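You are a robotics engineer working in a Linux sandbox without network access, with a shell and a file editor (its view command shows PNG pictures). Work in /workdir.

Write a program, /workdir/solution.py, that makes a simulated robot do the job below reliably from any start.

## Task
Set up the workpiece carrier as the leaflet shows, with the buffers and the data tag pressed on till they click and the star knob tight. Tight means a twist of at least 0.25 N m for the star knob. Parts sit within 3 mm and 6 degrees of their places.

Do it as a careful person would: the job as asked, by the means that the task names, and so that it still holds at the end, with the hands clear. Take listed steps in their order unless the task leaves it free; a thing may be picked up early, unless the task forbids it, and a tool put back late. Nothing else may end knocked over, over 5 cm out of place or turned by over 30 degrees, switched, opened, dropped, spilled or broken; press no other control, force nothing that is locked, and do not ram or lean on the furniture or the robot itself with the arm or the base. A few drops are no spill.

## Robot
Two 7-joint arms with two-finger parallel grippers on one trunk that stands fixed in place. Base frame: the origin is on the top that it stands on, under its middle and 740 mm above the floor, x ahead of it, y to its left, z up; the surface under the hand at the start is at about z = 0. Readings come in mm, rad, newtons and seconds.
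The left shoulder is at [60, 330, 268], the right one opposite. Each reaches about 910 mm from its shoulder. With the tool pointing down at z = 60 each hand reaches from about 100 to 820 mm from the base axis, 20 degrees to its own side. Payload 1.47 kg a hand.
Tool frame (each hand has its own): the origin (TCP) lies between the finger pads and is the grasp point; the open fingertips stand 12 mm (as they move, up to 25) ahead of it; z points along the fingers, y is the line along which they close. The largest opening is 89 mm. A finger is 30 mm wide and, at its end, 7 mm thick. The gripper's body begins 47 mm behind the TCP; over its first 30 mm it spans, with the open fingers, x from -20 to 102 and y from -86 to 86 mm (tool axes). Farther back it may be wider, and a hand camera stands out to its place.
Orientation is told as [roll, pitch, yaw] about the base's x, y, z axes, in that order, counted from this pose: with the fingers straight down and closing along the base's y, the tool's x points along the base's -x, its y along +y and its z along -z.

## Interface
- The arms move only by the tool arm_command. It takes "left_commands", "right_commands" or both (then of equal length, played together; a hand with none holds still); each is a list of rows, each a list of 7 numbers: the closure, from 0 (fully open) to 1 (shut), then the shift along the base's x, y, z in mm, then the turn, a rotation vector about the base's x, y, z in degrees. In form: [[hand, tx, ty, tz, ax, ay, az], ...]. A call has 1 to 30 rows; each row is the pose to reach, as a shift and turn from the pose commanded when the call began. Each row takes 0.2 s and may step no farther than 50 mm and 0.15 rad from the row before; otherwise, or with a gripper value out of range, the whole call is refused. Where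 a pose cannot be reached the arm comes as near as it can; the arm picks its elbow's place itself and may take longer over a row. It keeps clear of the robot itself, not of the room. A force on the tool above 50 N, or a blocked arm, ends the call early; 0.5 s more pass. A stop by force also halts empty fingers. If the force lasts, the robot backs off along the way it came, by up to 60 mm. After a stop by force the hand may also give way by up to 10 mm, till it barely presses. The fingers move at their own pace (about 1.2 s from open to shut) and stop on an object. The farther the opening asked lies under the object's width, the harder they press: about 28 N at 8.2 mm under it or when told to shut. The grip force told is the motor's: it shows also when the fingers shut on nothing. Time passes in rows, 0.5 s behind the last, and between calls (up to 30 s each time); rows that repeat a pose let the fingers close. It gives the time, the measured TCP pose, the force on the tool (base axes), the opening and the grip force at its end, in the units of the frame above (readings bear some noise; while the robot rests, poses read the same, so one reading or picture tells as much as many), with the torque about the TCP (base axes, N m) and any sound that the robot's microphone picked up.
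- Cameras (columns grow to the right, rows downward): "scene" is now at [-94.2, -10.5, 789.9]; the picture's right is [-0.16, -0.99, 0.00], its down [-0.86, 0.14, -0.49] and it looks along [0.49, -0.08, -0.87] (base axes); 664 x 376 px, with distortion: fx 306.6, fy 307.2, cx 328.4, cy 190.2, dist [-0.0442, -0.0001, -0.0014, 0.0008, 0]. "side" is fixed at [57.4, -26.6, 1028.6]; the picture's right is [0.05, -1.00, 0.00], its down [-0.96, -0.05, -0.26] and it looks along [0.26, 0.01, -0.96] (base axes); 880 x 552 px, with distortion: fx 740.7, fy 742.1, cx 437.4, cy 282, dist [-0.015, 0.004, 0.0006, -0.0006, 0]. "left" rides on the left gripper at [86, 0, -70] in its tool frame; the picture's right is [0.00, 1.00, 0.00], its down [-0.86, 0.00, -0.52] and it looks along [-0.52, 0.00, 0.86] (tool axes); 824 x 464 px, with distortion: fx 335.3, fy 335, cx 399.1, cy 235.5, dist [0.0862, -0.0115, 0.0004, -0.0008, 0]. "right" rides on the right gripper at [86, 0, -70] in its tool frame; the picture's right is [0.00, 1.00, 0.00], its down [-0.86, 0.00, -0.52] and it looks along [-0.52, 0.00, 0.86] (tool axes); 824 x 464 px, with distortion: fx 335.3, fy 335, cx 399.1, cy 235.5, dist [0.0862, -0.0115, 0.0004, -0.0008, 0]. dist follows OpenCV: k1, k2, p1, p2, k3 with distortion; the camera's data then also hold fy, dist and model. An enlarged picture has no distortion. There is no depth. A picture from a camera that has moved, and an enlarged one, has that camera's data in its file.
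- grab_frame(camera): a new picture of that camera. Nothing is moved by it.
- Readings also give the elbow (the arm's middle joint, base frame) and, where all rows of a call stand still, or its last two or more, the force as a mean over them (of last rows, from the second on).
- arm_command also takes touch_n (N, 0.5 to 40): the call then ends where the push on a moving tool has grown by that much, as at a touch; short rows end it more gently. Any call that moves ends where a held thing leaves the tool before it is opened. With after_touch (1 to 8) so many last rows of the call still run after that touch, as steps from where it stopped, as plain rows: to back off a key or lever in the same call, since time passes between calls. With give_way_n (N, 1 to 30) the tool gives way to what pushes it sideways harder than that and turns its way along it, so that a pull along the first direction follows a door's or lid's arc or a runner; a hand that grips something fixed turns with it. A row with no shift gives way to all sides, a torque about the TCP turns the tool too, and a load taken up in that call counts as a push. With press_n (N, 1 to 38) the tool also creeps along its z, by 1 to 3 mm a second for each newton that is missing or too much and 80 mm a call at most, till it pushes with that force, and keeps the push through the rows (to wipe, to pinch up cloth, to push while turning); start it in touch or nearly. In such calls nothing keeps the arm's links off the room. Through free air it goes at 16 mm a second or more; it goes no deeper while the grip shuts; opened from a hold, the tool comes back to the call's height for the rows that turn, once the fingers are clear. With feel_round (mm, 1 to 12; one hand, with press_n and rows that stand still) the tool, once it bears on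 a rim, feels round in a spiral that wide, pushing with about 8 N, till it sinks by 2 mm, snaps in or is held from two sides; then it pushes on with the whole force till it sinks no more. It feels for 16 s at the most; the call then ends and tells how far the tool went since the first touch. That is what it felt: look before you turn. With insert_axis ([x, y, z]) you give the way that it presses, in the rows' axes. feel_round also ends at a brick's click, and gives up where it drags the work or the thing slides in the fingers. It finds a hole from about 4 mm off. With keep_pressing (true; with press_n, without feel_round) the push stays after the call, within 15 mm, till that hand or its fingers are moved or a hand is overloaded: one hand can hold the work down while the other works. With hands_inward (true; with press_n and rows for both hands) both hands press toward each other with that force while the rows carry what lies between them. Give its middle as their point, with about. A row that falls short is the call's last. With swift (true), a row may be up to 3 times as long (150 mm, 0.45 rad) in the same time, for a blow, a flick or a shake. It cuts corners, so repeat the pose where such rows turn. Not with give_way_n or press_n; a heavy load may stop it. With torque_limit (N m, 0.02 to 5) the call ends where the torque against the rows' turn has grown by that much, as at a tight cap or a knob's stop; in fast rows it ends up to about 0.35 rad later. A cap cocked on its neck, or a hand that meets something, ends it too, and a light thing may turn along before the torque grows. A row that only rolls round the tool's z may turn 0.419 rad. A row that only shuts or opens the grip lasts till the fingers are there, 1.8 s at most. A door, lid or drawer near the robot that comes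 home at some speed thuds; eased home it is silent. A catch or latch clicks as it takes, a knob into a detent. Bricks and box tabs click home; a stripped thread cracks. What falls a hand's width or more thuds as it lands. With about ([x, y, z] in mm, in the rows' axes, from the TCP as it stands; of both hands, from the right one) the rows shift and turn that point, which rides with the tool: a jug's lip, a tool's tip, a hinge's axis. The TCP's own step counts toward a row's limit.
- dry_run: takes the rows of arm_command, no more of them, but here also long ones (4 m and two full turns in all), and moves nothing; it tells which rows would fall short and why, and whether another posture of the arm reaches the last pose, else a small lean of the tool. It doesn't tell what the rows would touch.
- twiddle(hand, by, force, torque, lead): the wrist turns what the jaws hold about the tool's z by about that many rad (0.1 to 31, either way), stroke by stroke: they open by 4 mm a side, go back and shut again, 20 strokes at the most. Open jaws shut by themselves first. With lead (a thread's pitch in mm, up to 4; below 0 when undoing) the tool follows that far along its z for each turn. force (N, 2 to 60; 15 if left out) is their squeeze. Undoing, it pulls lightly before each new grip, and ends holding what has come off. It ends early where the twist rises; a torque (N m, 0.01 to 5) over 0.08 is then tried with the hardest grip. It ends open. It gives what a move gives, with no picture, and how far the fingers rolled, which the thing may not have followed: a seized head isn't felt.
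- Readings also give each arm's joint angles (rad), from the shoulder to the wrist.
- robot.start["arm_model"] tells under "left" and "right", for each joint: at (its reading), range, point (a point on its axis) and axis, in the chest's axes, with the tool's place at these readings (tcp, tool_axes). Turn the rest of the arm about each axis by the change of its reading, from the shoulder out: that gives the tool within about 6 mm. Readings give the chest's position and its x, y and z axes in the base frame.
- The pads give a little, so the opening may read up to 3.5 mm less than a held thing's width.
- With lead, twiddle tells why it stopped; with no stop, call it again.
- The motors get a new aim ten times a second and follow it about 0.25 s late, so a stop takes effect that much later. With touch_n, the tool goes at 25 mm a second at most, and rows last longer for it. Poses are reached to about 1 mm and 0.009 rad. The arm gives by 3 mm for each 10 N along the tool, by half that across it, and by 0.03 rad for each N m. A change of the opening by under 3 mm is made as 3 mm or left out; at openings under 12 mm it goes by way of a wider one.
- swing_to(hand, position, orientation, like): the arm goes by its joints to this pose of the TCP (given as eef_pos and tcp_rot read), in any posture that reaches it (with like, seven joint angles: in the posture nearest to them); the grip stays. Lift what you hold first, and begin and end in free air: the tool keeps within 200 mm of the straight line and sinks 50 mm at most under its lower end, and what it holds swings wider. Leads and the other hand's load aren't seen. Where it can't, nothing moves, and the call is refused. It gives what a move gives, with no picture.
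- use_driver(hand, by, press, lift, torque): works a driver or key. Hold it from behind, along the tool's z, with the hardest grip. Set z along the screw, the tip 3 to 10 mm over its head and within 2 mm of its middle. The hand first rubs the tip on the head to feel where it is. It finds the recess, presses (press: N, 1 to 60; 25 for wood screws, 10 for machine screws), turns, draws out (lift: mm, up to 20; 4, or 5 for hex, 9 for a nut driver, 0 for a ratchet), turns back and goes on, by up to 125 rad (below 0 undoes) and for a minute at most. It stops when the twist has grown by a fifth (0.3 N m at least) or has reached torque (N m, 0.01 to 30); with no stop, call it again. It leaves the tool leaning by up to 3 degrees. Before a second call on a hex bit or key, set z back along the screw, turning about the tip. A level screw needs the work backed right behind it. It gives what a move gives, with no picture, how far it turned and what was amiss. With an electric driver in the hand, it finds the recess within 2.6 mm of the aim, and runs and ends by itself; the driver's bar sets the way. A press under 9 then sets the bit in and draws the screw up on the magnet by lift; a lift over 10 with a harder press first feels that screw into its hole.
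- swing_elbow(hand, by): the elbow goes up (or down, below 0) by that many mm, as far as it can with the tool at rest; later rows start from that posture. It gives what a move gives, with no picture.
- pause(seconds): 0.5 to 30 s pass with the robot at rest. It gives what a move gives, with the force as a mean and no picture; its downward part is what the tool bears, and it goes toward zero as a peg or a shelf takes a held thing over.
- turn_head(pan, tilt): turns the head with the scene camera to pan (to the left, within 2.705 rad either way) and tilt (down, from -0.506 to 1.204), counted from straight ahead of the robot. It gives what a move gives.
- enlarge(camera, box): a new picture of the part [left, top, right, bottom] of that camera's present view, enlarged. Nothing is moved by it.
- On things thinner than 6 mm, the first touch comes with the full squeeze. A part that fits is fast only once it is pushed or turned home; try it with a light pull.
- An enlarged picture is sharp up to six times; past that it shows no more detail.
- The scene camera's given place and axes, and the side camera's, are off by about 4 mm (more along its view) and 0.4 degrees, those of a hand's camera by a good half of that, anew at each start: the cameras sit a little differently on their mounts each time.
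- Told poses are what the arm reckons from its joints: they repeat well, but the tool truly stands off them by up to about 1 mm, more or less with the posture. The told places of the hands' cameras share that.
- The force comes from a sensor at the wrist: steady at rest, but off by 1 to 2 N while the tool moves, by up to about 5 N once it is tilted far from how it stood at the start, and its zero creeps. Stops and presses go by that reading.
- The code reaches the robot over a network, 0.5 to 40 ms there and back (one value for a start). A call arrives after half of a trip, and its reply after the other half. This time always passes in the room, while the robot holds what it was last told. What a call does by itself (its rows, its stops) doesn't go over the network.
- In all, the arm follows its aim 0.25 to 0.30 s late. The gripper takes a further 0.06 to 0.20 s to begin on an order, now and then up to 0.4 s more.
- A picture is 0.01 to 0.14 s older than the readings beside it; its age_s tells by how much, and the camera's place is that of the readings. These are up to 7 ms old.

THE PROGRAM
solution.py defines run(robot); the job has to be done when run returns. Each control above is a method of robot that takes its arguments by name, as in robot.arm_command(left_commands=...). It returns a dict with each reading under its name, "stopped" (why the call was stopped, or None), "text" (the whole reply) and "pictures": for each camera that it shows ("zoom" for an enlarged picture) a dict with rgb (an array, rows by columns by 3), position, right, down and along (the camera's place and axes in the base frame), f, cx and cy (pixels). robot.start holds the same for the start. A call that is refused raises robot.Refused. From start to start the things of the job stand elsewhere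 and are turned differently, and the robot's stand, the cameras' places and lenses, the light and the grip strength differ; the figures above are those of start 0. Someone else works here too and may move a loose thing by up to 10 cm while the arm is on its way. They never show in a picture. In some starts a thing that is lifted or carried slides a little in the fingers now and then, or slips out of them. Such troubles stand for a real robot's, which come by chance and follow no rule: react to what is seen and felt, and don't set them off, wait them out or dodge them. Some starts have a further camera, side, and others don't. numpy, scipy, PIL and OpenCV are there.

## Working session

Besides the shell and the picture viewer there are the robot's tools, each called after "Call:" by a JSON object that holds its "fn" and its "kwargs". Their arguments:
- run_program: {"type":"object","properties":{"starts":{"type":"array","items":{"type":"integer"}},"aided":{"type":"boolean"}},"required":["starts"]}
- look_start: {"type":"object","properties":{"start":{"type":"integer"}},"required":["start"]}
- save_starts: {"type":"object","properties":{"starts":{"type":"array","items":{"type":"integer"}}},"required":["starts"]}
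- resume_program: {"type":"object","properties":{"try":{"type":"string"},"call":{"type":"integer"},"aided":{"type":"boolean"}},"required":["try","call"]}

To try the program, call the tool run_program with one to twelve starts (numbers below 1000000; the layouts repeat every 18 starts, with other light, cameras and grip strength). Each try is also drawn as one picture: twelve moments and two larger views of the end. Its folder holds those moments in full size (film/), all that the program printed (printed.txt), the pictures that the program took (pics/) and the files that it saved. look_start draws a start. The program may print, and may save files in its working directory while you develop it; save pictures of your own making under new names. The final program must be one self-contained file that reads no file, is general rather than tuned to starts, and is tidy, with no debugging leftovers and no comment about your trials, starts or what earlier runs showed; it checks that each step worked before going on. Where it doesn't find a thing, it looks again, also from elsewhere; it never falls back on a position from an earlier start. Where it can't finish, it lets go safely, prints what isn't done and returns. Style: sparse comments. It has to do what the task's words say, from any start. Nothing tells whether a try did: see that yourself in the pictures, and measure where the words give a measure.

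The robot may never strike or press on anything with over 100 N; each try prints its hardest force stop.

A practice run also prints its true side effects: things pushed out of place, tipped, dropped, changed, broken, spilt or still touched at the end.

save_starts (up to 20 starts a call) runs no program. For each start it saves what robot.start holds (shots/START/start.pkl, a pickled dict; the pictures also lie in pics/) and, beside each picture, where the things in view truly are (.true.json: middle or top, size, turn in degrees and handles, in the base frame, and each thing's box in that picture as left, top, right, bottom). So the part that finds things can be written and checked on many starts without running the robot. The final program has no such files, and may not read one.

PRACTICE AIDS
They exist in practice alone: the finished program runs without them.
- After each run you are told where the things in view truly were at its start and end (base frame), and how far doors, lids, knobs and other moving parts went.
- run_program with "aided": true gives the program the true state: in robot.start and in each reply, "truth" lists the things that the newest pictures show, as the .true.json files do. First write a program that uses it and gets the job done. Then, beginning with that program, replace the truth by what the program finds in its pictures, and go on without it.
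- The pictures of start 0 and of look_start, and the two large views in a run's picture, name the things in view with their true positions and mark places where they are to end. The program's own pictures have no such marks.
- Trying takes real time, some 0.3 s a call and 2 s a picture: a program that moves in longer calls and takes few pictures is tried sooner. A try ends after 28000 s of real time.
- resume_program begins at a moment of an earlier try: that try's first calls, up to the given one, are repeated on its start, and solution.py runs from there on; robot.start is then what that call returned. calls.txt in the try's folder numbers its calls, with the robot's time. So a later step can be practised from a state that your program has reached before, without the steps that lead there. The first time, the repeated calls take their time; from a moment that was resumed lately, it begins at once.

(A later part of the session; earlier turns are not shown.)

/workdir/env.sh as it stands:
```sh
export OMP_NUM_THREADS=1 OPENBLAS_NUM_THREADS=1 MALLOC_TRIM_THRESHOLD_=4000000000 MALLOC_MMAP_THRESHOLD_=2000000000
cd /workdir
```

View /workdir/v/m.png

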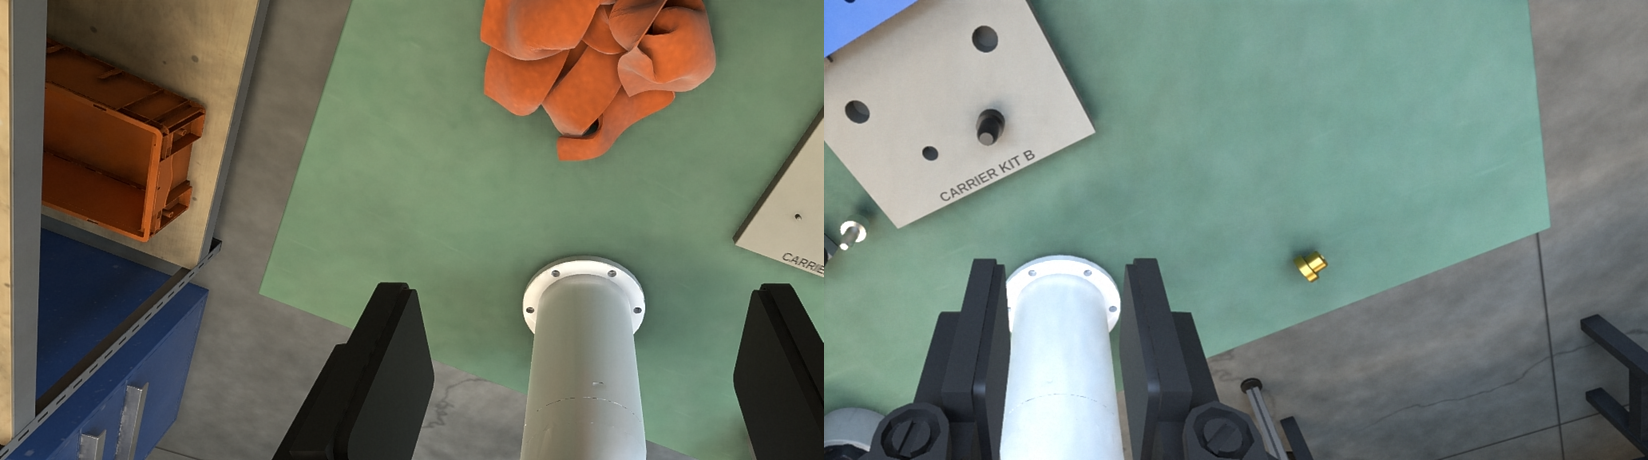

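```bash
cd /workdir; grep things runs/043_start145/log.txt | cut -c150-400; grep -v "changed by as much" runs/042_start148/trace.txt | grep -i -E "stop|50 N|overload" | cut -c1-420 | head -8
```

```text
knob 440,210,13 t0 s86; thick pin 272,-388,34 t2 s66; washer 288,64,13 t43 s62; thin pin 249,-226,26 t3 s24
knob 440,210,13 t1 s113; thick pin 272,-388,33 t1 s73; washer 288,64,13 t43 s57; thin pin 250,-226,28 t3 s28
 296.5 arm_com l 27 {'touch_n': 33} [205.5 -65.2  64.3] F [-0.4  1.7  1.3] gap 0.0 q [ 0.7  0.1  0.5  2.4 -0.1  0.6  1.3] heard: snap / stops so far: 1, the hardest at 50 N / stopped in row 22 (left hand): the force on the tool passed its limit at 50 N (the readings are from after the stop); the commanded pose is now the measured one
 297.7 arm_com l 3 {} [206.1 -65.4 119.1] F [-0.2  0.7  0. ] gap 0.0 q [ 0.7  0.   0.5  2.4 -0.   0.8  1.2] stops so far: 1, the hardest at 50 N
 299.4 arm_com l 1 {} [206.  -65.4 119.2] F [-0.2  0.7  0. ] gap 70.3 q [ 0.7  0.   0.5  2.4 -0.   0.8  1.2] stops so far: 1, the hardest at 50 N
 302.5 arm_com l 10 {} [333.9 306.7 180.3] F [-0.3  0.6 -0.2] gap 70.3 q [ 0.2 -0.7 -0.1  2.8 -0.   1.   0.9] stops so far: 1, the hardest at 50 N
 307.0 arm_com l 19 {} [224.4 465.8 138.9] F [-0.2  0.5  0.1] gap 70.3 q [-0.2 -1.5 -1.5  2.9 -0.6  1.3 -1.4] stops so far: 1, the hardest at 50 N
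 311.4 swing_e l 0 {'by': 262.05365296231577} [223.9 465.8 139.2] F [ 0.1  0.7 -0.3] gap 70.3 q [-1.  -0.4 -0.5  2.9  0.5  1.3 -2.5] stops so far: 1, the hardest at 50 N
 315.1 arm_com l 15 {} [282.2 330.7 104.7] F [0.2 0.5 0. ] gap 39.3 q [-1.  -0.6  1.   2.7  0.5  1.2 -0.4] stops so far: 1, the hardest at 50 N
 316.0 arm_com l 1 {'touch_n': 15} [281.3 330.7  93.8] F [ 0.1  0.6 -0.2] gap 39.3 q [-1.  -0.6  1.   2.7  0.5  1.2 -0.4] stops so far: 1, the hardest at 50 N
```

```bash
cd /workdir; . ./env.sh; cat build.sh; ./build.sh final; cp -r src v/src_044; wc -l solution.py; awk 'length>120' solution.py; grep -n -i -E "#DEV|log\(|log_|pickle|open\(|trial|start [0-9]|debug" solution.py; python3 -m pyflakes solution.py 2>&1 | head; python3 -c "import solution"; head -30 solution.py
```

```text
#!/bin/bash
# build.sh lib -> lib.py ; build.sh dev [FILE..] -> solution.py with logging ; build.sh final -> clean solution.py
cd /workdir
cat src/[a-h]_*.py | grep -v '#DEV$' > lib.py
if [ "$1" = dev ]; then shift; cat src/[a-h]_*.py src/x_log.py "$@" > solution.py; python3 -c "import solution"; fi
if [ "$1" = final ]; then cp lib.py solution.py; python3 -c "import solution"; fi
2129 solution.py
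718:    r, g, b = np.log(colours + 8).T
725:    r, g, b = np.moveaxis(np.log(rgb / mat + 0.08), -1, 0)
739:    shades = np.log(rgb + 30)
1139:    light = np.log(sample(view.smooth(0.8), pixels).mean(2) + 20)
1148:    light = np.log(sample(view.smooth(0.8), view.project(np.array([ring, rubber]))).mean(2) + 20)
python3.13: No module named pyflakes
"""Sets up the workpiece carrier: buffers, tag, bushes, pins, nest plate, washer, star knob.

Lengths are in mm. A pose is a 4 x 4 matrix. A thing's frame has its origin in the middle of
its foot and its z along the way that is up once it is fitted.
"""
import contextlib
import functools
import heapq
import itertools
import math
import re
import warnings
from typing import NamedTuple

import cv2
import numpy as np
from scipy import ndimage
from scipy.spatial.transform import Rotation


# ---------------------------------------------------------------- geometry

IDENTITY = np.eye(3)
UP = IDENTITY[2]
DOWN = np.diag([-1.0, 1.0, -1.0])


def rating(option):
    return option[0]
```

Call:
{"fn": "run_program", "kwargs": {"starts": [192,193,194,195,196,197,198,199,200,201,202,203]}}

```text
start 192: the program ran to its end; ended at 919 s after 482 calls; force stops 0; side effects: none; picture: runs/044_start192/film.png
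truly, at the start (base frame, mm): carrier plate middle [289.0, 23.0, 39.0], turned -91.0 degrees; brass bush middle [278.0, -178.0, 22.0], turned -89.0 degrees; thin locating pin middle [222.0, -209.0, 32.0], turned -89.0 degrees; brass bush middle [280.0, -298.0, 22.0], turned -89.0 degrees; thick locating pin middle [197.0, -104.0, 11.0], turned 176.0 degrees; nest plate middle [349.0, -237.0, 38.0], turned -89.0 degrees; thick washer middle [224.0, 155.0, 4.0], turned -87.0 degrees; corner buffer middle [367.0, 357.0, 22.0], turned 125.0 degrees; corner buffer middle [347.0, 176.0, 22.0], turned 125.0 degrees; corner buffer middle [358.0, 290.0, 22.0], turned 63.0 degrees; corner buffer middle [270.0, 225.0, 22.0], turned 90.0 degrees; star knob middle [172.0, 219.0, 26.0], turned 167.0 degrees; data tag middle [266.0, 283.0, 19.0], turned -155.0 degrees; leaflet middle [520.0, 65.0, 133.0], turned -90.0 degrees; buffer board middle [270.0, 270.0, 9.0], turned -90.0 degrees; pin board middle [284.0, -238.0, 15.0], turned -89.0 degrees
truly, at the end (base frame, mm): carrier plate middle [289.0, 23.0, 39.0], turned -91.0 degrees; brass bush middle [288.0, -12.0, 17.0], turned -70.0 degrees; thin locating pin middle [290.0, 59.0, 37.0], turned -152.0 degrees; brass bush middle [290.0, 59.0, 18.0], turned -7.0 degrees; thick locating pin middle [288.0, -13.0, 37.0], turned -169.0 degrees; nest plate middle [289.0, 24.0, 49.0], turned -92.0 degrees; thick washer middle [289.0, 24.0, 61.0], turned -81.0 degrees; corner buffer middle [227.0, 109.0, 30.0], turned 69.0 degrees; corner buffer middle [351.0, -62.0, 30.0], turned 89.0 degrees; corner buffer middle [223.0, -59.0, 30.0], turned -9.0 degrees; corner buffer middle [355.0, 106.0, 30.0], turned 61.0 degrees; star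 knob middle [289.0, 23.0, 79.0], turned 139.0 degrees; data tag middle [232.0, 25.0, 27.0], turned -67.0 degrees; orange wiper middle [252.0, 557.0, 19.0], its own corners [[153.0, 536.0, 26.0], [165.0, 613.0, 1.0], [351.0, 656.0, 1.0], [223.0, 513.0, 10.0]], 28% lying open; blue t-shirt middle [471.0, 576.0, 46.0], its own corners (two of the hem, then the upper outer ends) [[373.0, 619.0, 2.0], [405.0, 601.0, 1.0], [374.0, 536.0, 31.0], [375.0, 551.0, 4.0]], the middle of its top edge [530.0, 555.0, 79.0], 13% lying open; buffer board middle [270.0, 270.0, 9.0], turned -90.0 degrees

start 193: the program ran to its end; ended at 882 s after 467 calls; force stops 0; side effects: none; picture: runs/044_start193/film.png
truly, at the start (base frame, mm): carrier plate middle [249.0, -33.0, 39.0], turned 83.0 degrees; brass bush middle [340.0, -231.0, 22.0], turned -85.0 degrees; thin locating pin middle [285.0, -169.0, 11.0], turned -158.0 degrees; brass bush middle [350.0, -351.0, 22.0], turned -85.0 degrees; thick locating pin middle [177.0, -342.0, 11.0], turned -94.0 degrees; nest plate middle [415.0, -285.0, 38.0], turned -85.0 degrees; thick washer middle [229.0, 141.0, 16.0], turned 27.0 degrees; corner buffer middle [449.0, 277.0, 19.0], turned 35.0 degrees; corner buffer middle [426.0, 138.0, 22.0], turned -75.0 degrees; corner buffer middle [366.0, 227.0, 22.0], turned 35.0 degrees; corner buffer middle [337.0, 130.0, 22.0], turned -123.0 degrees; star knob middle [271.0, 285.0, 26.0], turned -12.0 degrees; data tag middle [325.0, 298.0, 19.0], turned -82.0 degrees; leaflet middle [585.0, -30.0, 133.0], turned -90.0 degrees; pin board middle [350.0, -291.0, 15.0], turned -85.0 degrees; buffer board middle [332.0, 204.0, 9.0], turned -89.0 degrees
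truly, at the end (base frame, mm): carrier plate middle [250.0, -34.0, 39.0], turned 83.0 degrees; brass bush middle [245.0, -69.0, 18.0], turned -51.0 degrees; thin locating pin middle [245.0, -69.0, 37.0], turned 69.0 degrees; brass bush middle [254.0, 2.0, 17.0], turned -3.0 degrees; thick locating pin middle [254.0, 3.0, 37.0], turned 66.0 degrees; nest plate middle [250.0, -33.0, 49.0], turned 83.0 degrees; thick washer middle [250.0, -34.0, 61.0], turned 6.0 degrees; corner buffer middle [324.0, 42.0, 30.0], turned 38.0 degrees; corner buffer middle [176.0, -109.0, 30.0], turned -130.0 degrees; corner buffer middle [303.0, -125.0, 30.0], turned -14.0 degrees; corner buffer middle [197.0, 58.0, 30.0], turned -147.0 degrees; star knob middle [250.0, -34.0, 79.0], turned -100.0 degrees; data tag middle [306.0, -41.0, 27.0], turned -56.0 degrees; orange wiper middle [302.0, 507.0, 19.0], its own corners [[203.0, 486.0, 26.0], [215.0, 563.0, 1.0], [401.0, 606.0, 1.0], [273.0, 462.0, 10.0]], 28% lying open; blue t-shirt middle [522.0, 526.0, 46.0], its own corners (two of the hem, then the upper outer ends) [[423.0, 569.0, 2.0], [455.0, 550.0, 1.0], [425.0, 486.0, 31.0], [425.0, 501.0, 4.0]], the middle of its top edge [580.0, 504.0, 79.0], 13% lying open; pin board middle [350.0, -291.0, 15.0], turned -85.0 degrees

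start 194: the program ran to its end; ended at 1407 s after 684 calls; force stops 0; side effects: none; picture: runs/044_start194/film.png
truly, at the start (base frame, mm): carrier plate middle [234.0, 65.0, 39.0], turned -88.0 degrees; brass bush middle [98.0, -133.0, 12.0], turned -27.0 degrees; thin locating pin middle [213.0, -70.0, 27.0], turned 124.0 degrees; brass bush middle [441.0, -158.0, 12.0], turned 84.0 degrees; thick locating pin middle [200.0, -366.0, 11.0], turned 172.0 degrees; nest plate middle [330.0, -208.0, 38.0], turned -97.0 degrees; thick washer middle [295.0, 227.0, 10.0], turned -123.0 degrees; corner buffer middle [355.0, 425.0, 22.0], turned -32.0 degrees; corner buffer middle [348.0, 296.0, 22.0], turned 111.0 degrees; corner buffer middle [374.0, 361.0, 17.0], turned 167.0 degrees; corner buffer middle [214.0, 368.0, 22.0], turned 64.0 degrees; star knob middle [186.0, 228.0, 17.0], turned 61.0 degrees; data tag middle [288.0, 343.0, 19.0], turned 174.0 degrees; leaflet middle [517.0, 104.0, 133.0], turned -90.0 degrees; blue t-shirt middle [472.0, 626.0, 46.0], its own corners (two of the hem, then the upper outer ends) [[373.0, 669.0, 2.0], [405.0, 650.0, 1.0], [375.0, 586.0, 31.0], [375.0, 601.0, 4.0]], the middle of its top edge [530.0, 604.0, 79.0], 13% lying open; orange wiper middle [252.0, 607.0, 19.0], its own corners [[153.0, 586.0, 26.0], [165.0, 663.0, 1.0], [351.0, 706.0, 1.0], [223.0, 562.0, 10.0]], 28% lying open
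truly, at the end (base frame, mm): carrier plate middle [233.0, 64.0, 39.0], turned -89.0 degrees; brass bush middle [234.0, 28.0, 17.0], turned 90.0 degrees; thin locating pin middle [232.0, 100.0, 37.0], turned 135.0 degrees; brass bush middle [233.0, 100.0, 18.0], turned 37.0 degrees; thick locating pin middle [234.0, 28.0, 37.0], turned 98.0 degrees; nest plate middle [233.0, 64.0, 49.0], turned -89.0 degrees; thick washer middle [233.0, 64.0, 61.0], turned -116.0 degrees; corner buffer middle [295.0, 149.0, 30.0], turned -87.0 degrees; corner buffer middle [167.0, 147.0, 30.0], turned 95.0 degrees; corner buffer middle [171.0, -21.0, 30.0], turned 31.0 degrees; corner buffer middle [299.0, -19.0, 30.0], turned -126.0 degrees; star knob middle [233.0, 64.0, 79.0], turned -48.0 degrees; data tag middle [176.0, 63.0, 27.0], turned 36.0 degrees; orange wiper middle [252.0, 607.0, 19.0], its own corners [[153.0, 586.0, 26.0], [165.0, 663.0, 1.0], [351.0, 706.0, 1.0], [223.0, 562.0, 10.0]], 28% lying open; buffer board middle [253.0, 337.0, 9.0], turned -90.0 degrees; blue t-shirt middle [472.0, 626.0, 46.0], its own corners (two of the hem, then the upper outer ends) [[373.0, 669.0, 2.0], [405.0, 650.0, 1.0], [375.0, 586.0, 31.0], [375.0, 601.0, 4.0]], the middle of its top edge [530.0, 604.0, 79.0], 13% lying open
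the bush did not come along; looking again
the bush is not where it was seen; looking again
no bush is in sight; looking again

start 195: the program ran to its end; ended at 987 s after 505 calls; force stops 0; side effects: none; picture: runs/044_start195/film.png
truly, at the start (base frame, mm): carrier plate middle [296.0, 10.0, 39.0], turned 122.0 degrees; brass bush middle [365.0, -175.0, 22.0], turned -90.0 degrees; thin locating pin middle [194.0, -192.0, 11.0], turned 91.0 degrees; brass bush middle [507.0, -311.0, 14.0], turned 90.0 degrees; thick locating pin middle [247.0, -294.0, 27.0], turned 43.0 degrees; nest plate middle [435.0, -235.0, 38.0], turned -90.0 degrees; thick washer middle [415.0, 171.0, 14.0], turned 161.0 degrees; corner buffer middle [494.0, 224.0, 17.0], turned -99.0 degrees; corner buffer middle [357.0, 338.0, 22.0], turned 3.0 degrees; corner buffer middle [297.0, 312.0, 22.0], turned 177.0 degrees; corner buffer middle [328.0, 234.0, 22.0], turned -115.0 degrees; star knob middle [431.0, 342.0, 26.0], turned -73.0 degrees; data tag middle [275.0, 158.0, 15.0], turned 1.0 degrees; buffer board middle [370.0, 270.0, 9.0], turned -90.0 degrees; pin board middle [370.0, -235.0, 15.0], turned -90.0 degrees; leaflet middle [635.0, 20.0, 133.0], turned -90.0 degrees
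truly, at the end (base frame, mm): carrier plate middle [296.0, 10.0, 39.0], turned 122.0 degrees; brass bush middle [315.0, -20.0, 18.0], turned -44.0 degrees; thin locating pin middle [315.0, -20.0, 37.0], turned -26.0 degrees; brass bush middle [277.0, 40.0, 17.0], turned 161.0 degrees; thick locating pin middle [277.0, 40.0, 37.0], turned -28.0 degrees; nest plate middle [296.0, 10.0, 49.0], turned 122.0 degrees; thick washer middle [296.0, 10.0, 61.0], turned 51.0 degrees; corner buffer middle [306.0, 115.0, 30.0], turned -179.0 degrees; corner buffer middle [286.0, -95.0, 30.0], turned -36.0 degrees; corner buffer middle [395.0, -28.0, 30.0], turned 173.0 degrees; corner buffer middle [197.0, 47.0, 30.0], turned -135.0 degrees; star knob middle [296.0, 10.0, 79.0], turned -42.0 degrees; data tag middle [345.0, 40.0, 27.0], turned -40.0 degrees; orange wiper middle [352.0, 557.0, 19.0], its own corners [[253.0, 536.0, 26.0], [265.0, 613.0, 1.0], [451.0, 656.0, 1.0], [323.0, 512.0, 10.0]], 28% lying open; buffer board middle [370.0, 270.0, 9.0], turned -90.0 degrees; pin board middle [370.0, -235.0, 15.0], turned -90.0 degrees
the bush is not between the fingers; looking again

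start 196: the program ran to its end; ended at 1089 s after 545 calls; force stops 0; side effects: none; picture: runs/044_start196/film.png
truly, at the start (base frame, mm): carrier plate middle [222.0, 14.0, 39.0], turned -101.0 degrees; brass bush middle [434.0, -148.0, 12.0], turned -75.0 degrees; thin locating pin middle [283.0, -399.0, 11.0], turned -6.0 degrees; brass bush middle [394.0, -294.0, 12.0], turned -158.0 degrees; thick locating pin middle [149.0, -205.0, 27.0], turned -159.0 degrees; nest plate middle [335.0, -235.0, 38.0], turned -90.0 degrees; thick washer middle [210.0, 270.0, 16.0], turned -90.0 degrees; corner buffer middle [339.0, 165.0, 18.0], turned -76.0 degrees; corner buffer middle [335.0, 225.0, 22.0], turned 90.0 degrees; corner buffer middle [278.0, 165.0, 18.0], turned 72.0 degrees; corner buffer middle [270.0, 225.0, 22.0], turned 90.0 degrees; star knob middle [200.0, 184.0, 26.0], turned -174.0 degrees; data tag middle [239.0, 335.0, 19.0], turned -97.0 degrees; leaflet middle [518.0, 126.0, 133.0], turned -89.0 degrees; blue t-shirt middle [471.0, 576.0, 46.0], its own corners (two of the hem, then the upper outer ends) [[373.0, 619.0, 2.0], [405.0, 601.0, 1.0], [374.0, 536.0, 31.0], [375.0, 551.0, 4.0]], the middle of its top edge [530.0, 555.0, 79.0], 13% lying open; pin board middle [270.0, -235.0, 15.0], turned -90.0 degrees
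truly, at the end (base frame, mm): carrier plate middle [222.0, 14.0, 39.0], turned -101.0 degrees; brass bush middle [216.0, -21.0, 17.0], turned -58.0 degrees; thin locating pin middle [229.0, 49.0, 37.0], turned 9.0 degrees; brass bush middle [230.0, 49.0, 18.0], turned -61.0 degrees; thick locating pin middle [216.0, -21.0, 37.0], turned 96.0 degrees; nest plate middle [222.0, 14.0, 49.0], turned -101.0 degrees; thick washer middle [223.0, 14.0, 61.0], turned -46.0 degrees; corner buffer middle [176.0, 109.0, 30.0], turned 94.0 degrees; corner buffer middle [301.0, 84.0, 30.0], turned 67.0 degrees; corner buffer middle [143.0, -56.0, 30.0], turned 88.0 degrees; corner buffer middle [269.0, -80.0, 30.0], turned 41.0 degrees; star knob middle [222.0, 14.0, 79.0], turned 104.0 degrees; data tag middle [166.0, 25.0, 27.0], turned 148.0 degrees; orange wiper middle [252.0, 557.0, 19.0], its own corners [[153.0, 536.0, 26.0], [165.0, 613.0, 1.0], [351.0, 656.0, 1.0], [223.0, 513.0, 10.0]], 28% lying open; blue t-shirt middle [471.0, 576.0, 46.0], its own corners (two of the hem, then the upper outer ends) [[373.0, 619.0, 2.0], [405.0, 601.0, 1.0], [374.0, 536.0, 31.0], [375.0, 551.0, 4.0]], the middle of its top edge [530.0, 555.0, 79.0], 13% lying open; buffer board middle [270.0, 270.0, 9.0], turned -90.0 degrees
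the buffer may be upside down; looking again
the buffer has moved; looking again

start 197: the program ran to its end; ended at 868 s after 448 calls; force stops 1, the hardest at 50 N; side effects: none; picture: runs/044_start197/film.png
truly, at the start (base frame, mm): carrier plate middle [282.0, 16.0, 39.0], turned -92.0 degrees; brass bush middle [442.0, -128.0, 12.0], turned 171.0 degrees; thin locating pin middle [258.0, -205.0, 32.0], turned -90.0 degrees; brass bush middle [315.0, -295.0, 22.0], turned -90.0 degrees; thick locating pin middle [198.0, -307.0, 27.0], turned -68.0 degrees; nest plate middle [385.0, -235.0, 38.0], turned -90.0 degrees; thick washer middle [338.0, 304.0, 16.0], turned -154.0 degrees; corner buffer middle [379.0, 373.0, 19.0], turned 50.0 degrees; corner buffer middle [385.0, 225.0, 22.0], turned 90.0 degrees; corner buffer middle [404.0, 291.0, 22.0], turned -160.0 degrees; corner buffer middle [329.0, 163.0, 17.0], turned 111.0 degrees; star knob middle [260.0, 210.0, 26.0], turned 90.0 degrees; data tag middle [286.0, 361.0, 19.0], turned -163.0 degrees; buffer board middle [320.0, 270.0, 9.0], turned -90.0 degrees; leaflet middle [579.0, 40.0, 133.0], turned -90.0 degrees; pin board middle [320.0, -235.0, 15.0], turned -90.0 degrees
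truly, at the end (base frame, mm): carrier plate middle [283.0, 15.0, 39.0], turned -92.0 degrees; brass bush middle [284.0, 52.0, 18.0], turned 11.0 degrees; thin locating pin middle [284.0, 52.0, 37.0], turned -66.0 degrees; brass bush middle [281.0, -21.0, 17.0], turned 1.0 degrees; thick locating pin middle [282.0, -20.0, 37.0], turned 96.0 degrees; nest plate middle [283.0, 16.0, 49.0], turned -92.0 degrees; thick washer middle [283.0, 16.0, 61.0], turned 156.0 degrees; corner buffer middle [216.0, -67.0, 30.0], turned 64.0 degrees; corner buffer middle [344.0, -71.0, 30.0], turned 58.0 degrees; corner buffer middle [349.0, 97.0, 30.0], turned -125.0 degrees; corner buffer middle [221.0, 101.0, 30.0], turned 98.0 degrees; star knob middle [283.0, 15.0, 79.0], turned -7.0 degrees; data tag middle [226.0, 17.0, 27.0], turned -167.0 degrees; orange wiper middle [302.0, 557.0, 19.0], its own corners [[203.0, 536.0, 26.0], [215.0, 613.0, 1.0], [401.0, 656.0, 1.0], [273.0, 512.0, 10.0]], 28% lying open; blue t-shirt middle [522.0, 576.0, 46.0], its own corners (two of the hem, then the upper outer ends) [[423.0, 619.0, 2.0], [455.0, 600.0, 1.0], [425.0, 536.0, 31.0], [425.0, 551.0, 4.0]], the middle of its top edge [580.0, 554.0, 79.0], 13% lying open; buffer board middle [320.0, 270.0, 9.0], turned -90.0 degrees
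the buffer is not in its seat; looking again

start 198: the program ran to its end; ended at 797 s after 423 calls; force stops 0; side effects: none; picture: runs/044_start198/film.png
truly, at the start (base frame, mm): carrier plate middle [361.0, -41.0, 39.0], turned -159.0 degrees; brass bush middle [365.0, -225.0, 22.0], turned -90.0 degrees; thin locating pin middle [247.0, -249.0, 27.0], turned -136.0 degrees; brass bush middle [365.0, -345.0, 22.0], turned -90.0 degrees; thick locating pin middle [266.0, -128.0, 11.0], turned 1.0 degrees; nest plate middle [435.0, -285.0, 38.0], turned -90.0 degrees; thick washer middle [310.0, 220.0, 16.0], turned -90.0 degrees; corner buffer middle [369.0, 301.0, 22.0], turned -126.0 degrees; corner buffer middle [445.0, 110.0, 17.0], turned 106.0 degrees; corner buffer middle [295.0, 313.0, 22.0], turned 112.0 degrees; corner buffer middle [259.0, 112.0, 17.0], turned -34.0 degrees; star knob middle [461.0, 177.0, 26.0], turned -86.0 degrees; data tag middle [368.0, 130.0, 19.0], turned -127.0 degrees; leaflet middle [617.0, -94.0, 133.0], turned -89.0 degrees; pin board middle [370.0, -285.0, 15.0], turned -90.0 degrees; buffer board middle [370.0, 220.0, 9.0], turned -90.0 degrees
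truly, at the end (base frame, mm): carrier plate middle [361.0, -40.0, 39.0], turned -159.0 degrees; brass bush middle [395.0, -27.0, 18.0], turned -86.0 degrees; thin locating pin middle [394.0, -27.0, 37.0], turned 112.0 degrees; brass bush middle [327.0, -53.0, 17.0], turned -30.0 degrees; thick locating pin middle [327.0, -54.0, 37.0], turned 120.0 degrees; nest plate middle [361.0, -40.0, 49.0], turned -159.0 degrees; thick washer middle [361.0, -40.0, 61.0], turned -176.0 degrees; corner buffer middle [462.0, -70.0, 30.0], turned -133.0 degrees; corner buffer middle [416.0, 49.0, 30.0], turned 100.0 degrees; corner buffer middle [305.0, -130.0, 30.0], turned 35.0 degrees; corner buffer middle [259.0, -10.0, 30.0], turned -26.0 degrees; star knob middle [361.0, -40.0, 79.0], turned 178.0 degrees; data tag middle [340.0, 13.0, 27.0], turned -142.0 degrees; orange wiper middle [352.0, 507.0, 19.0], its own corners [[253.0, 486.0, 26.0], [265.0, 563.0, 1.0], [451.0, 606.0, 1.0], [323.0, 463.0, 10.0]], 28% lying open; pin board middle [370.0, -285.0, 15.0], turned -90.0 degrees; blue t-shirt middle [571.0, 526.0, 46.0], its own corners (two of the hem, then the upper outer ends) [[473.0, 569.0, 2.0], [505.0, 551.0, 1.0], [474.0, 486.0, 31.0], [475.0, 501.0, 4.0]], the middle of its top edge [630.0, 505.0, 79.0], 13% lying open

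start 199: the program ran to its end; ended at 841 s after 430 calls; force stops 1, the hardest at 50 N; side effects: none; picture: runs/044_start199/film.png
truly, at the start (base frame, mm): carrier plate middle [328.0, -94.0, 39.0], turned 3.0 degrees; brass bush middle [200.0, -442.0, 12.0], turned 135.0 degrees; thin locating pin middle [249.0, -225.0, 27.0], turned -118.0 degrees; brass bush middle [327.0, -421.0, 22.0], turned -92.0 degrees; thick locating pin middle [271.0, -388.0, 32.0], turned -92.0 degrees; nest plate middle [399.0, -363.0, 38.0], turned -92.0 degrees; thick washer middle [288.0, 64.0, 14.0], turned -108.0 degrees; corner buffer middle [382.0, 221.0, 22.0], turned 97.0 degrees; corner buffer middle [400.0, 93.0, 22.0], turned 145.0 degrees; corner buffer middle [320.0, 187.0, 22.0], turned 162.0 degrees; corner buffer middle [306.0, 261.0, 22.0], turned -143.0 degrees; star knob middle [441.0, 210.0, 14.0], turned 23.0 degrees; data tag middle [267.0, 179.0, 19.0], turned -85.0 degrees; leaflet middle [569.0, -82.0, 133.0], turned -88.0 degrees; buffer board middle [323.0, 169.0, 9.0], turned -83.0 degrees; pin board middle [334.0, -361.0, 15.0], turned -92.0 degrees
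truly, at the end (base frame, mm): carrier plate middle [328.0, -95.0, 39.0], turned 3.0 degrees; brass bush middle [365.0, -93.0, 17.0], turned 139.0 degrees; thin locating pin middle [293.0, -97.0, 37.0], turned 147.0 degrees; brass bush middle [293.0, -97.0, 18.0], turned -48.0 degrees; thick locating pin middle [364.0, -93.0, 37.0], turned -144.0 degrees; nest plate middle [329.0, -95.0, 49.0], turned 3.0 degrees; thick washer middle [328.0, -95.0, 61.0], turned 163.0 degrees; corner buffer middle [248.0, -163.0, 30.0], turned 56.0 degrees; corner buffer middle [241.0, -36.0, 30.0], turned 137.0 degrees; corner buffer middle [409.0, -27.0, 30.0], turned 137.0 degrees; corner buffer middle [416.0, -155.0, 30.0], turned -76.0 degrees; star knob middle [328.0, -95.0, 79.0], turned -76.0 degrees; data tag middle [331.0, -152.0, 27.0], turned -128.0 degrees; orange wiper middle [302.0, 457.0, 19.0], its own corners [[203.0, 436.0, 26.0], [215.0, 513.0, 1.0], [401.0, 556.0, 1.0], [273.0, 413.0, 10.0]], 28% lying open; pin board middle [334.0, -361.0, 15.0], turned -92.0 degrees; blue t-shirt middle [521.0, 476.0, 46.0], its own corners (two of the hem, then the upper outer ends) [[423.0, 519.0, 2.0], [455.0, 501.0, 1.0], [424.0, 436.0, 31.0], [425.0, 451.0, 4.0]], the middle of its top edge [580.0, 455.0, 79.0], 13% lying open

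start 200: the program ran to its end; ended at 863 s after 442 calls; force stops 0; side effects: none; picture: runs/044_start200/film.png
truly, at the start (base frame, mm): carrier plate middle [340.0, -18.0, 39.0], turned 161.0 degrees; brass bush middle [308.0, -399.0, 12.0], turned 81.0 degrees; thin locating pin middle [198.0, -316.0, 27.0], turned 140.0 degrees; brass bush middle [445.0, -313.0, 12.0], turned -7.0 degrees; thick locating pin middle [309.0, -173.0, 27.0], turned -99.0 degrees; nest plate middle [385.0, -285.0, 38.0], turned -90.0 degrees; thick washer middle [275.0, 258.0, 16.0], turned -98.0 degrees; corner buffer middle [419.0, 328.0, 22.0], turned 99.0 degrees; corner buffer middle [441.0, 161.0, 19.0], turned -109.0 degrees; corner buffer middle [341.0, 295.0, 22.0], turned 82.0 degrees; corner buffer middle [328.0, 174.0, 22.0], turned -52.0 degrees; star knob middle [260.0, 175.0, 26.0], turned 174.0 degrees; data tag middle [283.0, 318.0, 19.0], turned 82.0 degrees; leaflet middle [577.0, -39.0, 133.0], turned -91.0 degrees; buffer board middle [335.0, 250.0, 9.0], turned -98.0 degrees; pin board middle [320.0, -285.0, 15.0], turned -90.0 degrees
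truly, at the end (base frame, mm): carrier plate middle [340.0, -18.0, 39.0], turned 161.0 degrees; brass bush middle [306.0, -6.0, 17.0], turned 146.0 degrees; thin locating pin middle [374.0, -30.0, 37.0], turned -70.0 degrees; brass bush middle [374.0, -30.0, 18.0], turned 22.0 degrees; thick locating pin middle [306.0, -6.0, 37.0], turned -76.0 degrees; nest plate middle [339.0, -17.0, 49.0], turned 161.0 degrees; thick washer middle [340.0, -18.0, 61.0], turned 172.0 degrees; corner buffer middle [440.0, 15.0, 30.0], turned 100.0 degrees; corner buffer middle [281.0, 70.0, 30.0], turned -179.0 degrees; corner buffer middle [398.0, -106.0, 30.0], turned 35.0 degrees; corner buffer middle [239.0, -51.0, 30.0], turned -49.0 degrees; star knob middle [340.0, -18.0, 79.0], turned 109.0 degrees; data tag middle [358.0, 36.0, 27.0], turned 91.0 degrees; orange wiper middle [302.0, 507.0, 19.0], its own corners [[203.0, 486.0, 26.0], [215.0, 563.0, 1.0], [401.0, 606.0, 1.0], [273.0, 463.0, 10.0]], 28% lying open; blue t-shirt middle [521.0, 526.0, 46.0], its own corners (two of the hem, then the upper outer ends) [[423.0, 569.0, 2.0], [455.0, 551.0, 1.0], [424.0, 486.0, 31.0], [425.0, 501.0, 4.0]], the middle of its top edge [580.0, 505.0, 79.0], 13% lying open; pin board middle [320.0, -285.0, 15.0], turned -90.0 degrees
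the buffer may be upside down; looking again

start 201: the program ran to its end; ended at 1137 s after 566 calls; force stops 0; side effects: none; picture: runs/044_start201/film.png
truly, at the start (base frame, mm): carrier plate middle [259.0, 15.0, 39.0], turned -97.0 degrees; brass bush middle [107.0, -197.0, 12.0], turned -19.0 degrees; thin locating pin middle [265.0, -123.0, 27.0], turned 160.0 degrees; brass bush middle [269.0, -318.0, 22.0], turned -95.0 degrees; thick locating pin middle [153.0, -286.0, 11.0], turned -16.0 degrees; nest plate middle [343.0, -264.0, 38.0], turned -95.0 degrees; thick washer middle [233.0, 297.0, 16.0], turned -7.0 degrees; corner buffer middle [373.0, 349.0, 22.0], turned 16.0 degrees; corner buffer middle [393.0, 227.0, 22.0], turned 157.0 degrees; corner buffer middle [306.0, 308.0, 22.0], turned 84.0 degrees; corner buffer middle [296.0, 218.0, 22.0], turned 84.0 degrees; star knob middle [250.0, 361.0, 26.0], turned -16.0 degrees; data tag middle [307.0, 168.0, 19.0], turned -170.0 degrees; leaflet middle [535.0, 20.0, 133.0], turned -90.0 degrees; blue t-shirt middle [471.0, 576.0, 46.0], its own corners (two of the hem, then the upper outer ends) [[373.0, 619.0, 2.0], [405.0, 601.0, 1.0], [374.0, 536.0, 31.0], [375.0, 551.0, 4.0]], the middle of its top edge [530.0, 555.0, 79.0], 13% lying open; pin board middle [278.0, -259.0, 15.0], turned -95.0 degrees
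truly, at the end (base frame, mm): carrier plate middle [259.0, 15.0, 39.0], turned -97.0 degrees; brass bush middle [255.0, -21.0, 17.0], turned 104.0 degrees; thin locating pin middle [263.0, 51.0, 37.0], turned -173.0 degrees; brass bush middle [263.0, 51.0, 18.0], turned -30.0 degrees; thick locating pin middle [255.0, -21.0, 37.0], turned 22.0 degrees; nest plate middle [259.0, 15.0, 49.0], turned -96.0 degrees; thick washer middle [258.0, 15.0, 61.0], turned 84.0 degrees; corner buffer middle [185.0, -61.0, 30.0], turned -59.0 degrees; corner buffer middle [205.0, 106.0, 30.0], turned 124.0 degrees; corner buffer middle [332.0, 91.0, 30.0], turned 88.0 degrees; corner buffer middle [313.0, -75.0, 30.0], turned 64.0 degrees; star knob middle [259.0, 15.0, 79.0], turned -102.0 degrees; data tag middle [202.0, 22.0, 27.0], turned 166.0 degrees; orange wiper middle [252.0, 557.0, 19.0], its own corners [[153.0, 536.0, 26.0], [165.0, 613.0, 1.0], [351.0, 656.0, 1.0], [223.0, 513.0, 10.0]], 28% lying open; blue t-shirt middle [471.0, 576.0, 46.0], its own corners (two of the hem, then the upper outer ends) [[373.0, 619.0, 2.0], [405.0, 601.0, 1.0], [374.0, 536.0, 31.0], [375.0, 551.0, 4.0]], the middle of its top edge [530.0, 555.0, 79.0], 13% lying open; pin board middle [308.0, -263.0, 15.0], turned -95.0 degrees
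the buffer is not between the fingers; looking again
stopped in row 1 (right hand): the held thing left the tool; looking again

start 202: the program ran to its end; ended at 1083 s after 578 calls; force stops 0; side effects: none; picture: runs/044_start202/film.png
truly, at the start (base frame, mm): carrier plate middle [276.0, 15.0, 39.0], turned -94.0 degrees; brass bush middle [253.0, -99.0, 18.0], turned 170.0 degrees; thin locating pin middle [483.0, -280.0, 11.0], turned -64.0 degrees; brass bush middle [238.0, -388.0, 12.0], turned 50.0 degrees; thick locating pin middle [143.0, -228.0, 11.0], turned 87.0 degrees; nest plate middle [385.0, -235.0, 38.0], turned -90.0 degrees; thick washer middle [355.0, 171.0, 14.0], turned 116.0 degrees; corner buffer middle [373.0, 363.0, 22.0], turned 95.0 degrees; corner buffer middle [445.0, 209.0, 16.0], turned 107.0 degrees; corner buffer middle [310.0, 281.0, 22.0], turned -99.0 degrees; corner buffer middle [409.0, 302.0, 22.0], turned -76.0 degrees; star knob middle [239.0, 206.0, 26.0], turned 104.0 degrees; data tag middle [260.0, 330.0, 19.0], turned 90.0 degrees; leaflet middle [571.0, -58.0, 133.0], turned -91.0 degrees; blue t-shirt middle [521.0, 576.0, 46.0], its own corners (two of the hem, then the upper outer ends) [[423.0, 619.0, 2.0], [455.0, 601.0, 1.0], [424.0, 536.0, 31.0], [425.0, 551.0, 4.0]], the middle of its top edge [580.0, 555.0, 79.0], 13% lying open; pin board middle [320.0, -235.0, 15.0], turned -90.0 degrees
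truly, at the end (base frame, mm): carrier plate middle [276.0, 15.0, 39.0], turned -94.0 degrees; brass bush middle [279.0, 51.0, 18.0], turned -167.0 degrees; thin locating pin middle [279.0, 51.0, 37.0], turned -161.0 degrees; brass bush middle [274.0, -21.0, 17.0], turned -155.0 degrees; thick locating pin middle [274.0, -21.0, 37.0], turned 64.0 degrees; nest plate middle [276.0, 15.0, 49.0], turned -94.0 degrees; thick washer middle [276.0, 16.0, 61.0], turned -50.0 degrees; corner buffer middle [334.0, -73.0, 30.0], turned 44.0 degrees; corner buffer middle [206.0, -64.0, 30.0], turned 119.0 degrees; corner buffer middle [218.0, 103.0, 30.0], turned -147.0 degrees; corner buffer middle [345.0, 95.0, 30.0], turned -65.0 degrees; star knob middle [276.0, 15.0, 79.0], turned 55.0 degrees; data tag middle [219.0, 19.0, 27.0], turned 130.0 degrees; orange wiper middle [302.0, 557.0, 19.0], its own corners [[203.0, 536.0, 26.0], [215.0, 613.0, 1.0], [401.0, 656.0, 1.0], [273.0, 513.0, 10.0]], 28% lying open; blue t-shirt middle [521.0, 576.0, 46.0], its own corners (two of the hem, then the upper outer ends) [[423.0, 619.0, 2.0], [455.0, 601.0, 1.0], [424.0, 536.0, 31.0], [425.0, 551.0, 4.0]], the middle of its top edge [580.0, 555.0, 79.0], 13% lying open; buffer board middle [320.0, 270.0, 9.0], turned -90.0 degrees

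start 203: the program ran to its end; ended at 783 s after 414 calls; force stops 0; side effects: none; picture: runs/044_start203/film.png
truly, at the start (base frame, mm): carrier plate middle [247.0, 69.0, 39.0], turned -89.0 degrees; brass bush middle [161.0, -103.0, 12.0], turned 85.0 degrees; thin locating pin middle [197.0, -185.0, 32.0], turned -86.0 degrees; brass bush middle [259.0, -271.0, 22.0], turned -86.0 degrees; thick locating pin middle [221.0, -64.0, 27.0], turned 125.0 degrees; nest plate middle [325.0, -206.0, 38.0], turned -86.0 degrees; thick washer middle [203.0, 332.0, 16.0], turned -95.0 degrees; corner buffer middle [356.0, 388.0, 22.0], turned -45.0 degrees; corner buffer middle [287.0, 253.0, 22.0], turned 53.0 degrees; corner buffer middle [267.0, 371.0, 22.0], turned 85.0 degrees; corner buffer middle [379.0, 239.0, 17.0], turned 3.0 degrees; star knob middle [218.0, 221.0, 14.0], turned -20.0 degrees; data tag middle [220.0, 417.0, 19.0], turned 58.0 degrees; leaflet middle [524.0, 143.0, 133.0], turned -91.0 degrees; blue t-shirt middle [471.0, 626.0, 46.0], its own corners (two of the hem, then the upper outer ends) [[372.0, 669.0, 2.0], [405.0, 651.0, 1.0], [374.0, 586.0, 31.0], [375.0, 601.0, 4.0]], the middle of its top edge [530.0, 605.0, 79.0], 13% lying open; orange wiper middle [252.0, 607.0, 19.0], its own corners [[153.0, 586.0, 26.0], [165.0, 663.0, 1.0], [351.0, 706.0, 1.0], [223.0, 563.0, 10.0]], 28% lying open
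truly, at the end (base frame, mm): carrier plate middle [246.0, 70.0, 39.0], turned -89.0 degrees; brass bush middle [247.0, 34.0, 17.0], turned 97.0 degrees; thin locating pin middle [246.0, 105.0, 37.0], turned -161.0 degrees; brass bush middle [246.0, 105.0, 18.0], turned -16.0 degrees; thick locating pin middle [247.0, 34.0, 37.0], turned 126.0 degrees; nest plate middle [247.0, 70.0, 49.0], turned -89.0 degrees; thick washer middle [246.0, 69.0, 61.0], turned -54.0 degrees; corner buffer middle [309.0, 154.0, 30.0], turned -92.0 degrees; corner buffer middle [181.0, 153.0, 30.0], turned 5.0 degrees; corner buffer middle [311.0, -14.0, 30.0], turned -82.0 degrees; corner buffer middle [183.0, -15.0, 30.0], turned -122.0 degrees; star knob middle [246.0, 70.0, 79.0], turned -100.0 degrees; data tag middle [189.0, 69.0, 27.0], turned 36.0 degrees; orange wiper middle [252.0, 607.0, 19.0], its own corners [[153.0, 586.0, 26.0], [165.0, 663.0, 1.0], [351.0, 706.0, 1.0], [223.0, 563.0, 10.0]], 28% lying open; buffer board middle [263.0, 326.0, 9.0], turned -95.0 degrees; blue t-shirt middle [471.0, 626.0, 46.0], its own corners (two of the hem, then the upper outer ends) [[372.0, 669.0, 2.0], [405.0, 651.0, 1.0], [374.0, 586.0, 31.0], [375.0, 601.0, 4.0]], the middle of its top edge [530.0, 605.0, 79.0], 13% lying open
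```

```bash
cd /workdir; . ./env.sh; ls runs/044_start196/pics | tail -8; ls runs/044_start196/pics | wc -l; python3 - <<'E'
import cv2,numpy as np,glob
ims=[]
for s in range(192,204):
    f=sorted(glob.glob('runs/044_start%d/pics/*_zoom.png'%s))[-1]
    im=cv2.imread(f); im=cv2.resize(im,(618,348)); cv2.putText(im,str(s),(5,20),0,0.7,(0,255,255),2); ims.append(im)
cv2.imwrite('v/m.png',np.vstack([np.hstack(ims[i:i+3]) for i in range(0,12,3)]))
E
```

```text
565_zoom.json
565_zoom.png
571_zoom.json
571_zoom.png
578_zoom.json
578_zoom.png
591_zoom.json
591_zoom.png
208
```

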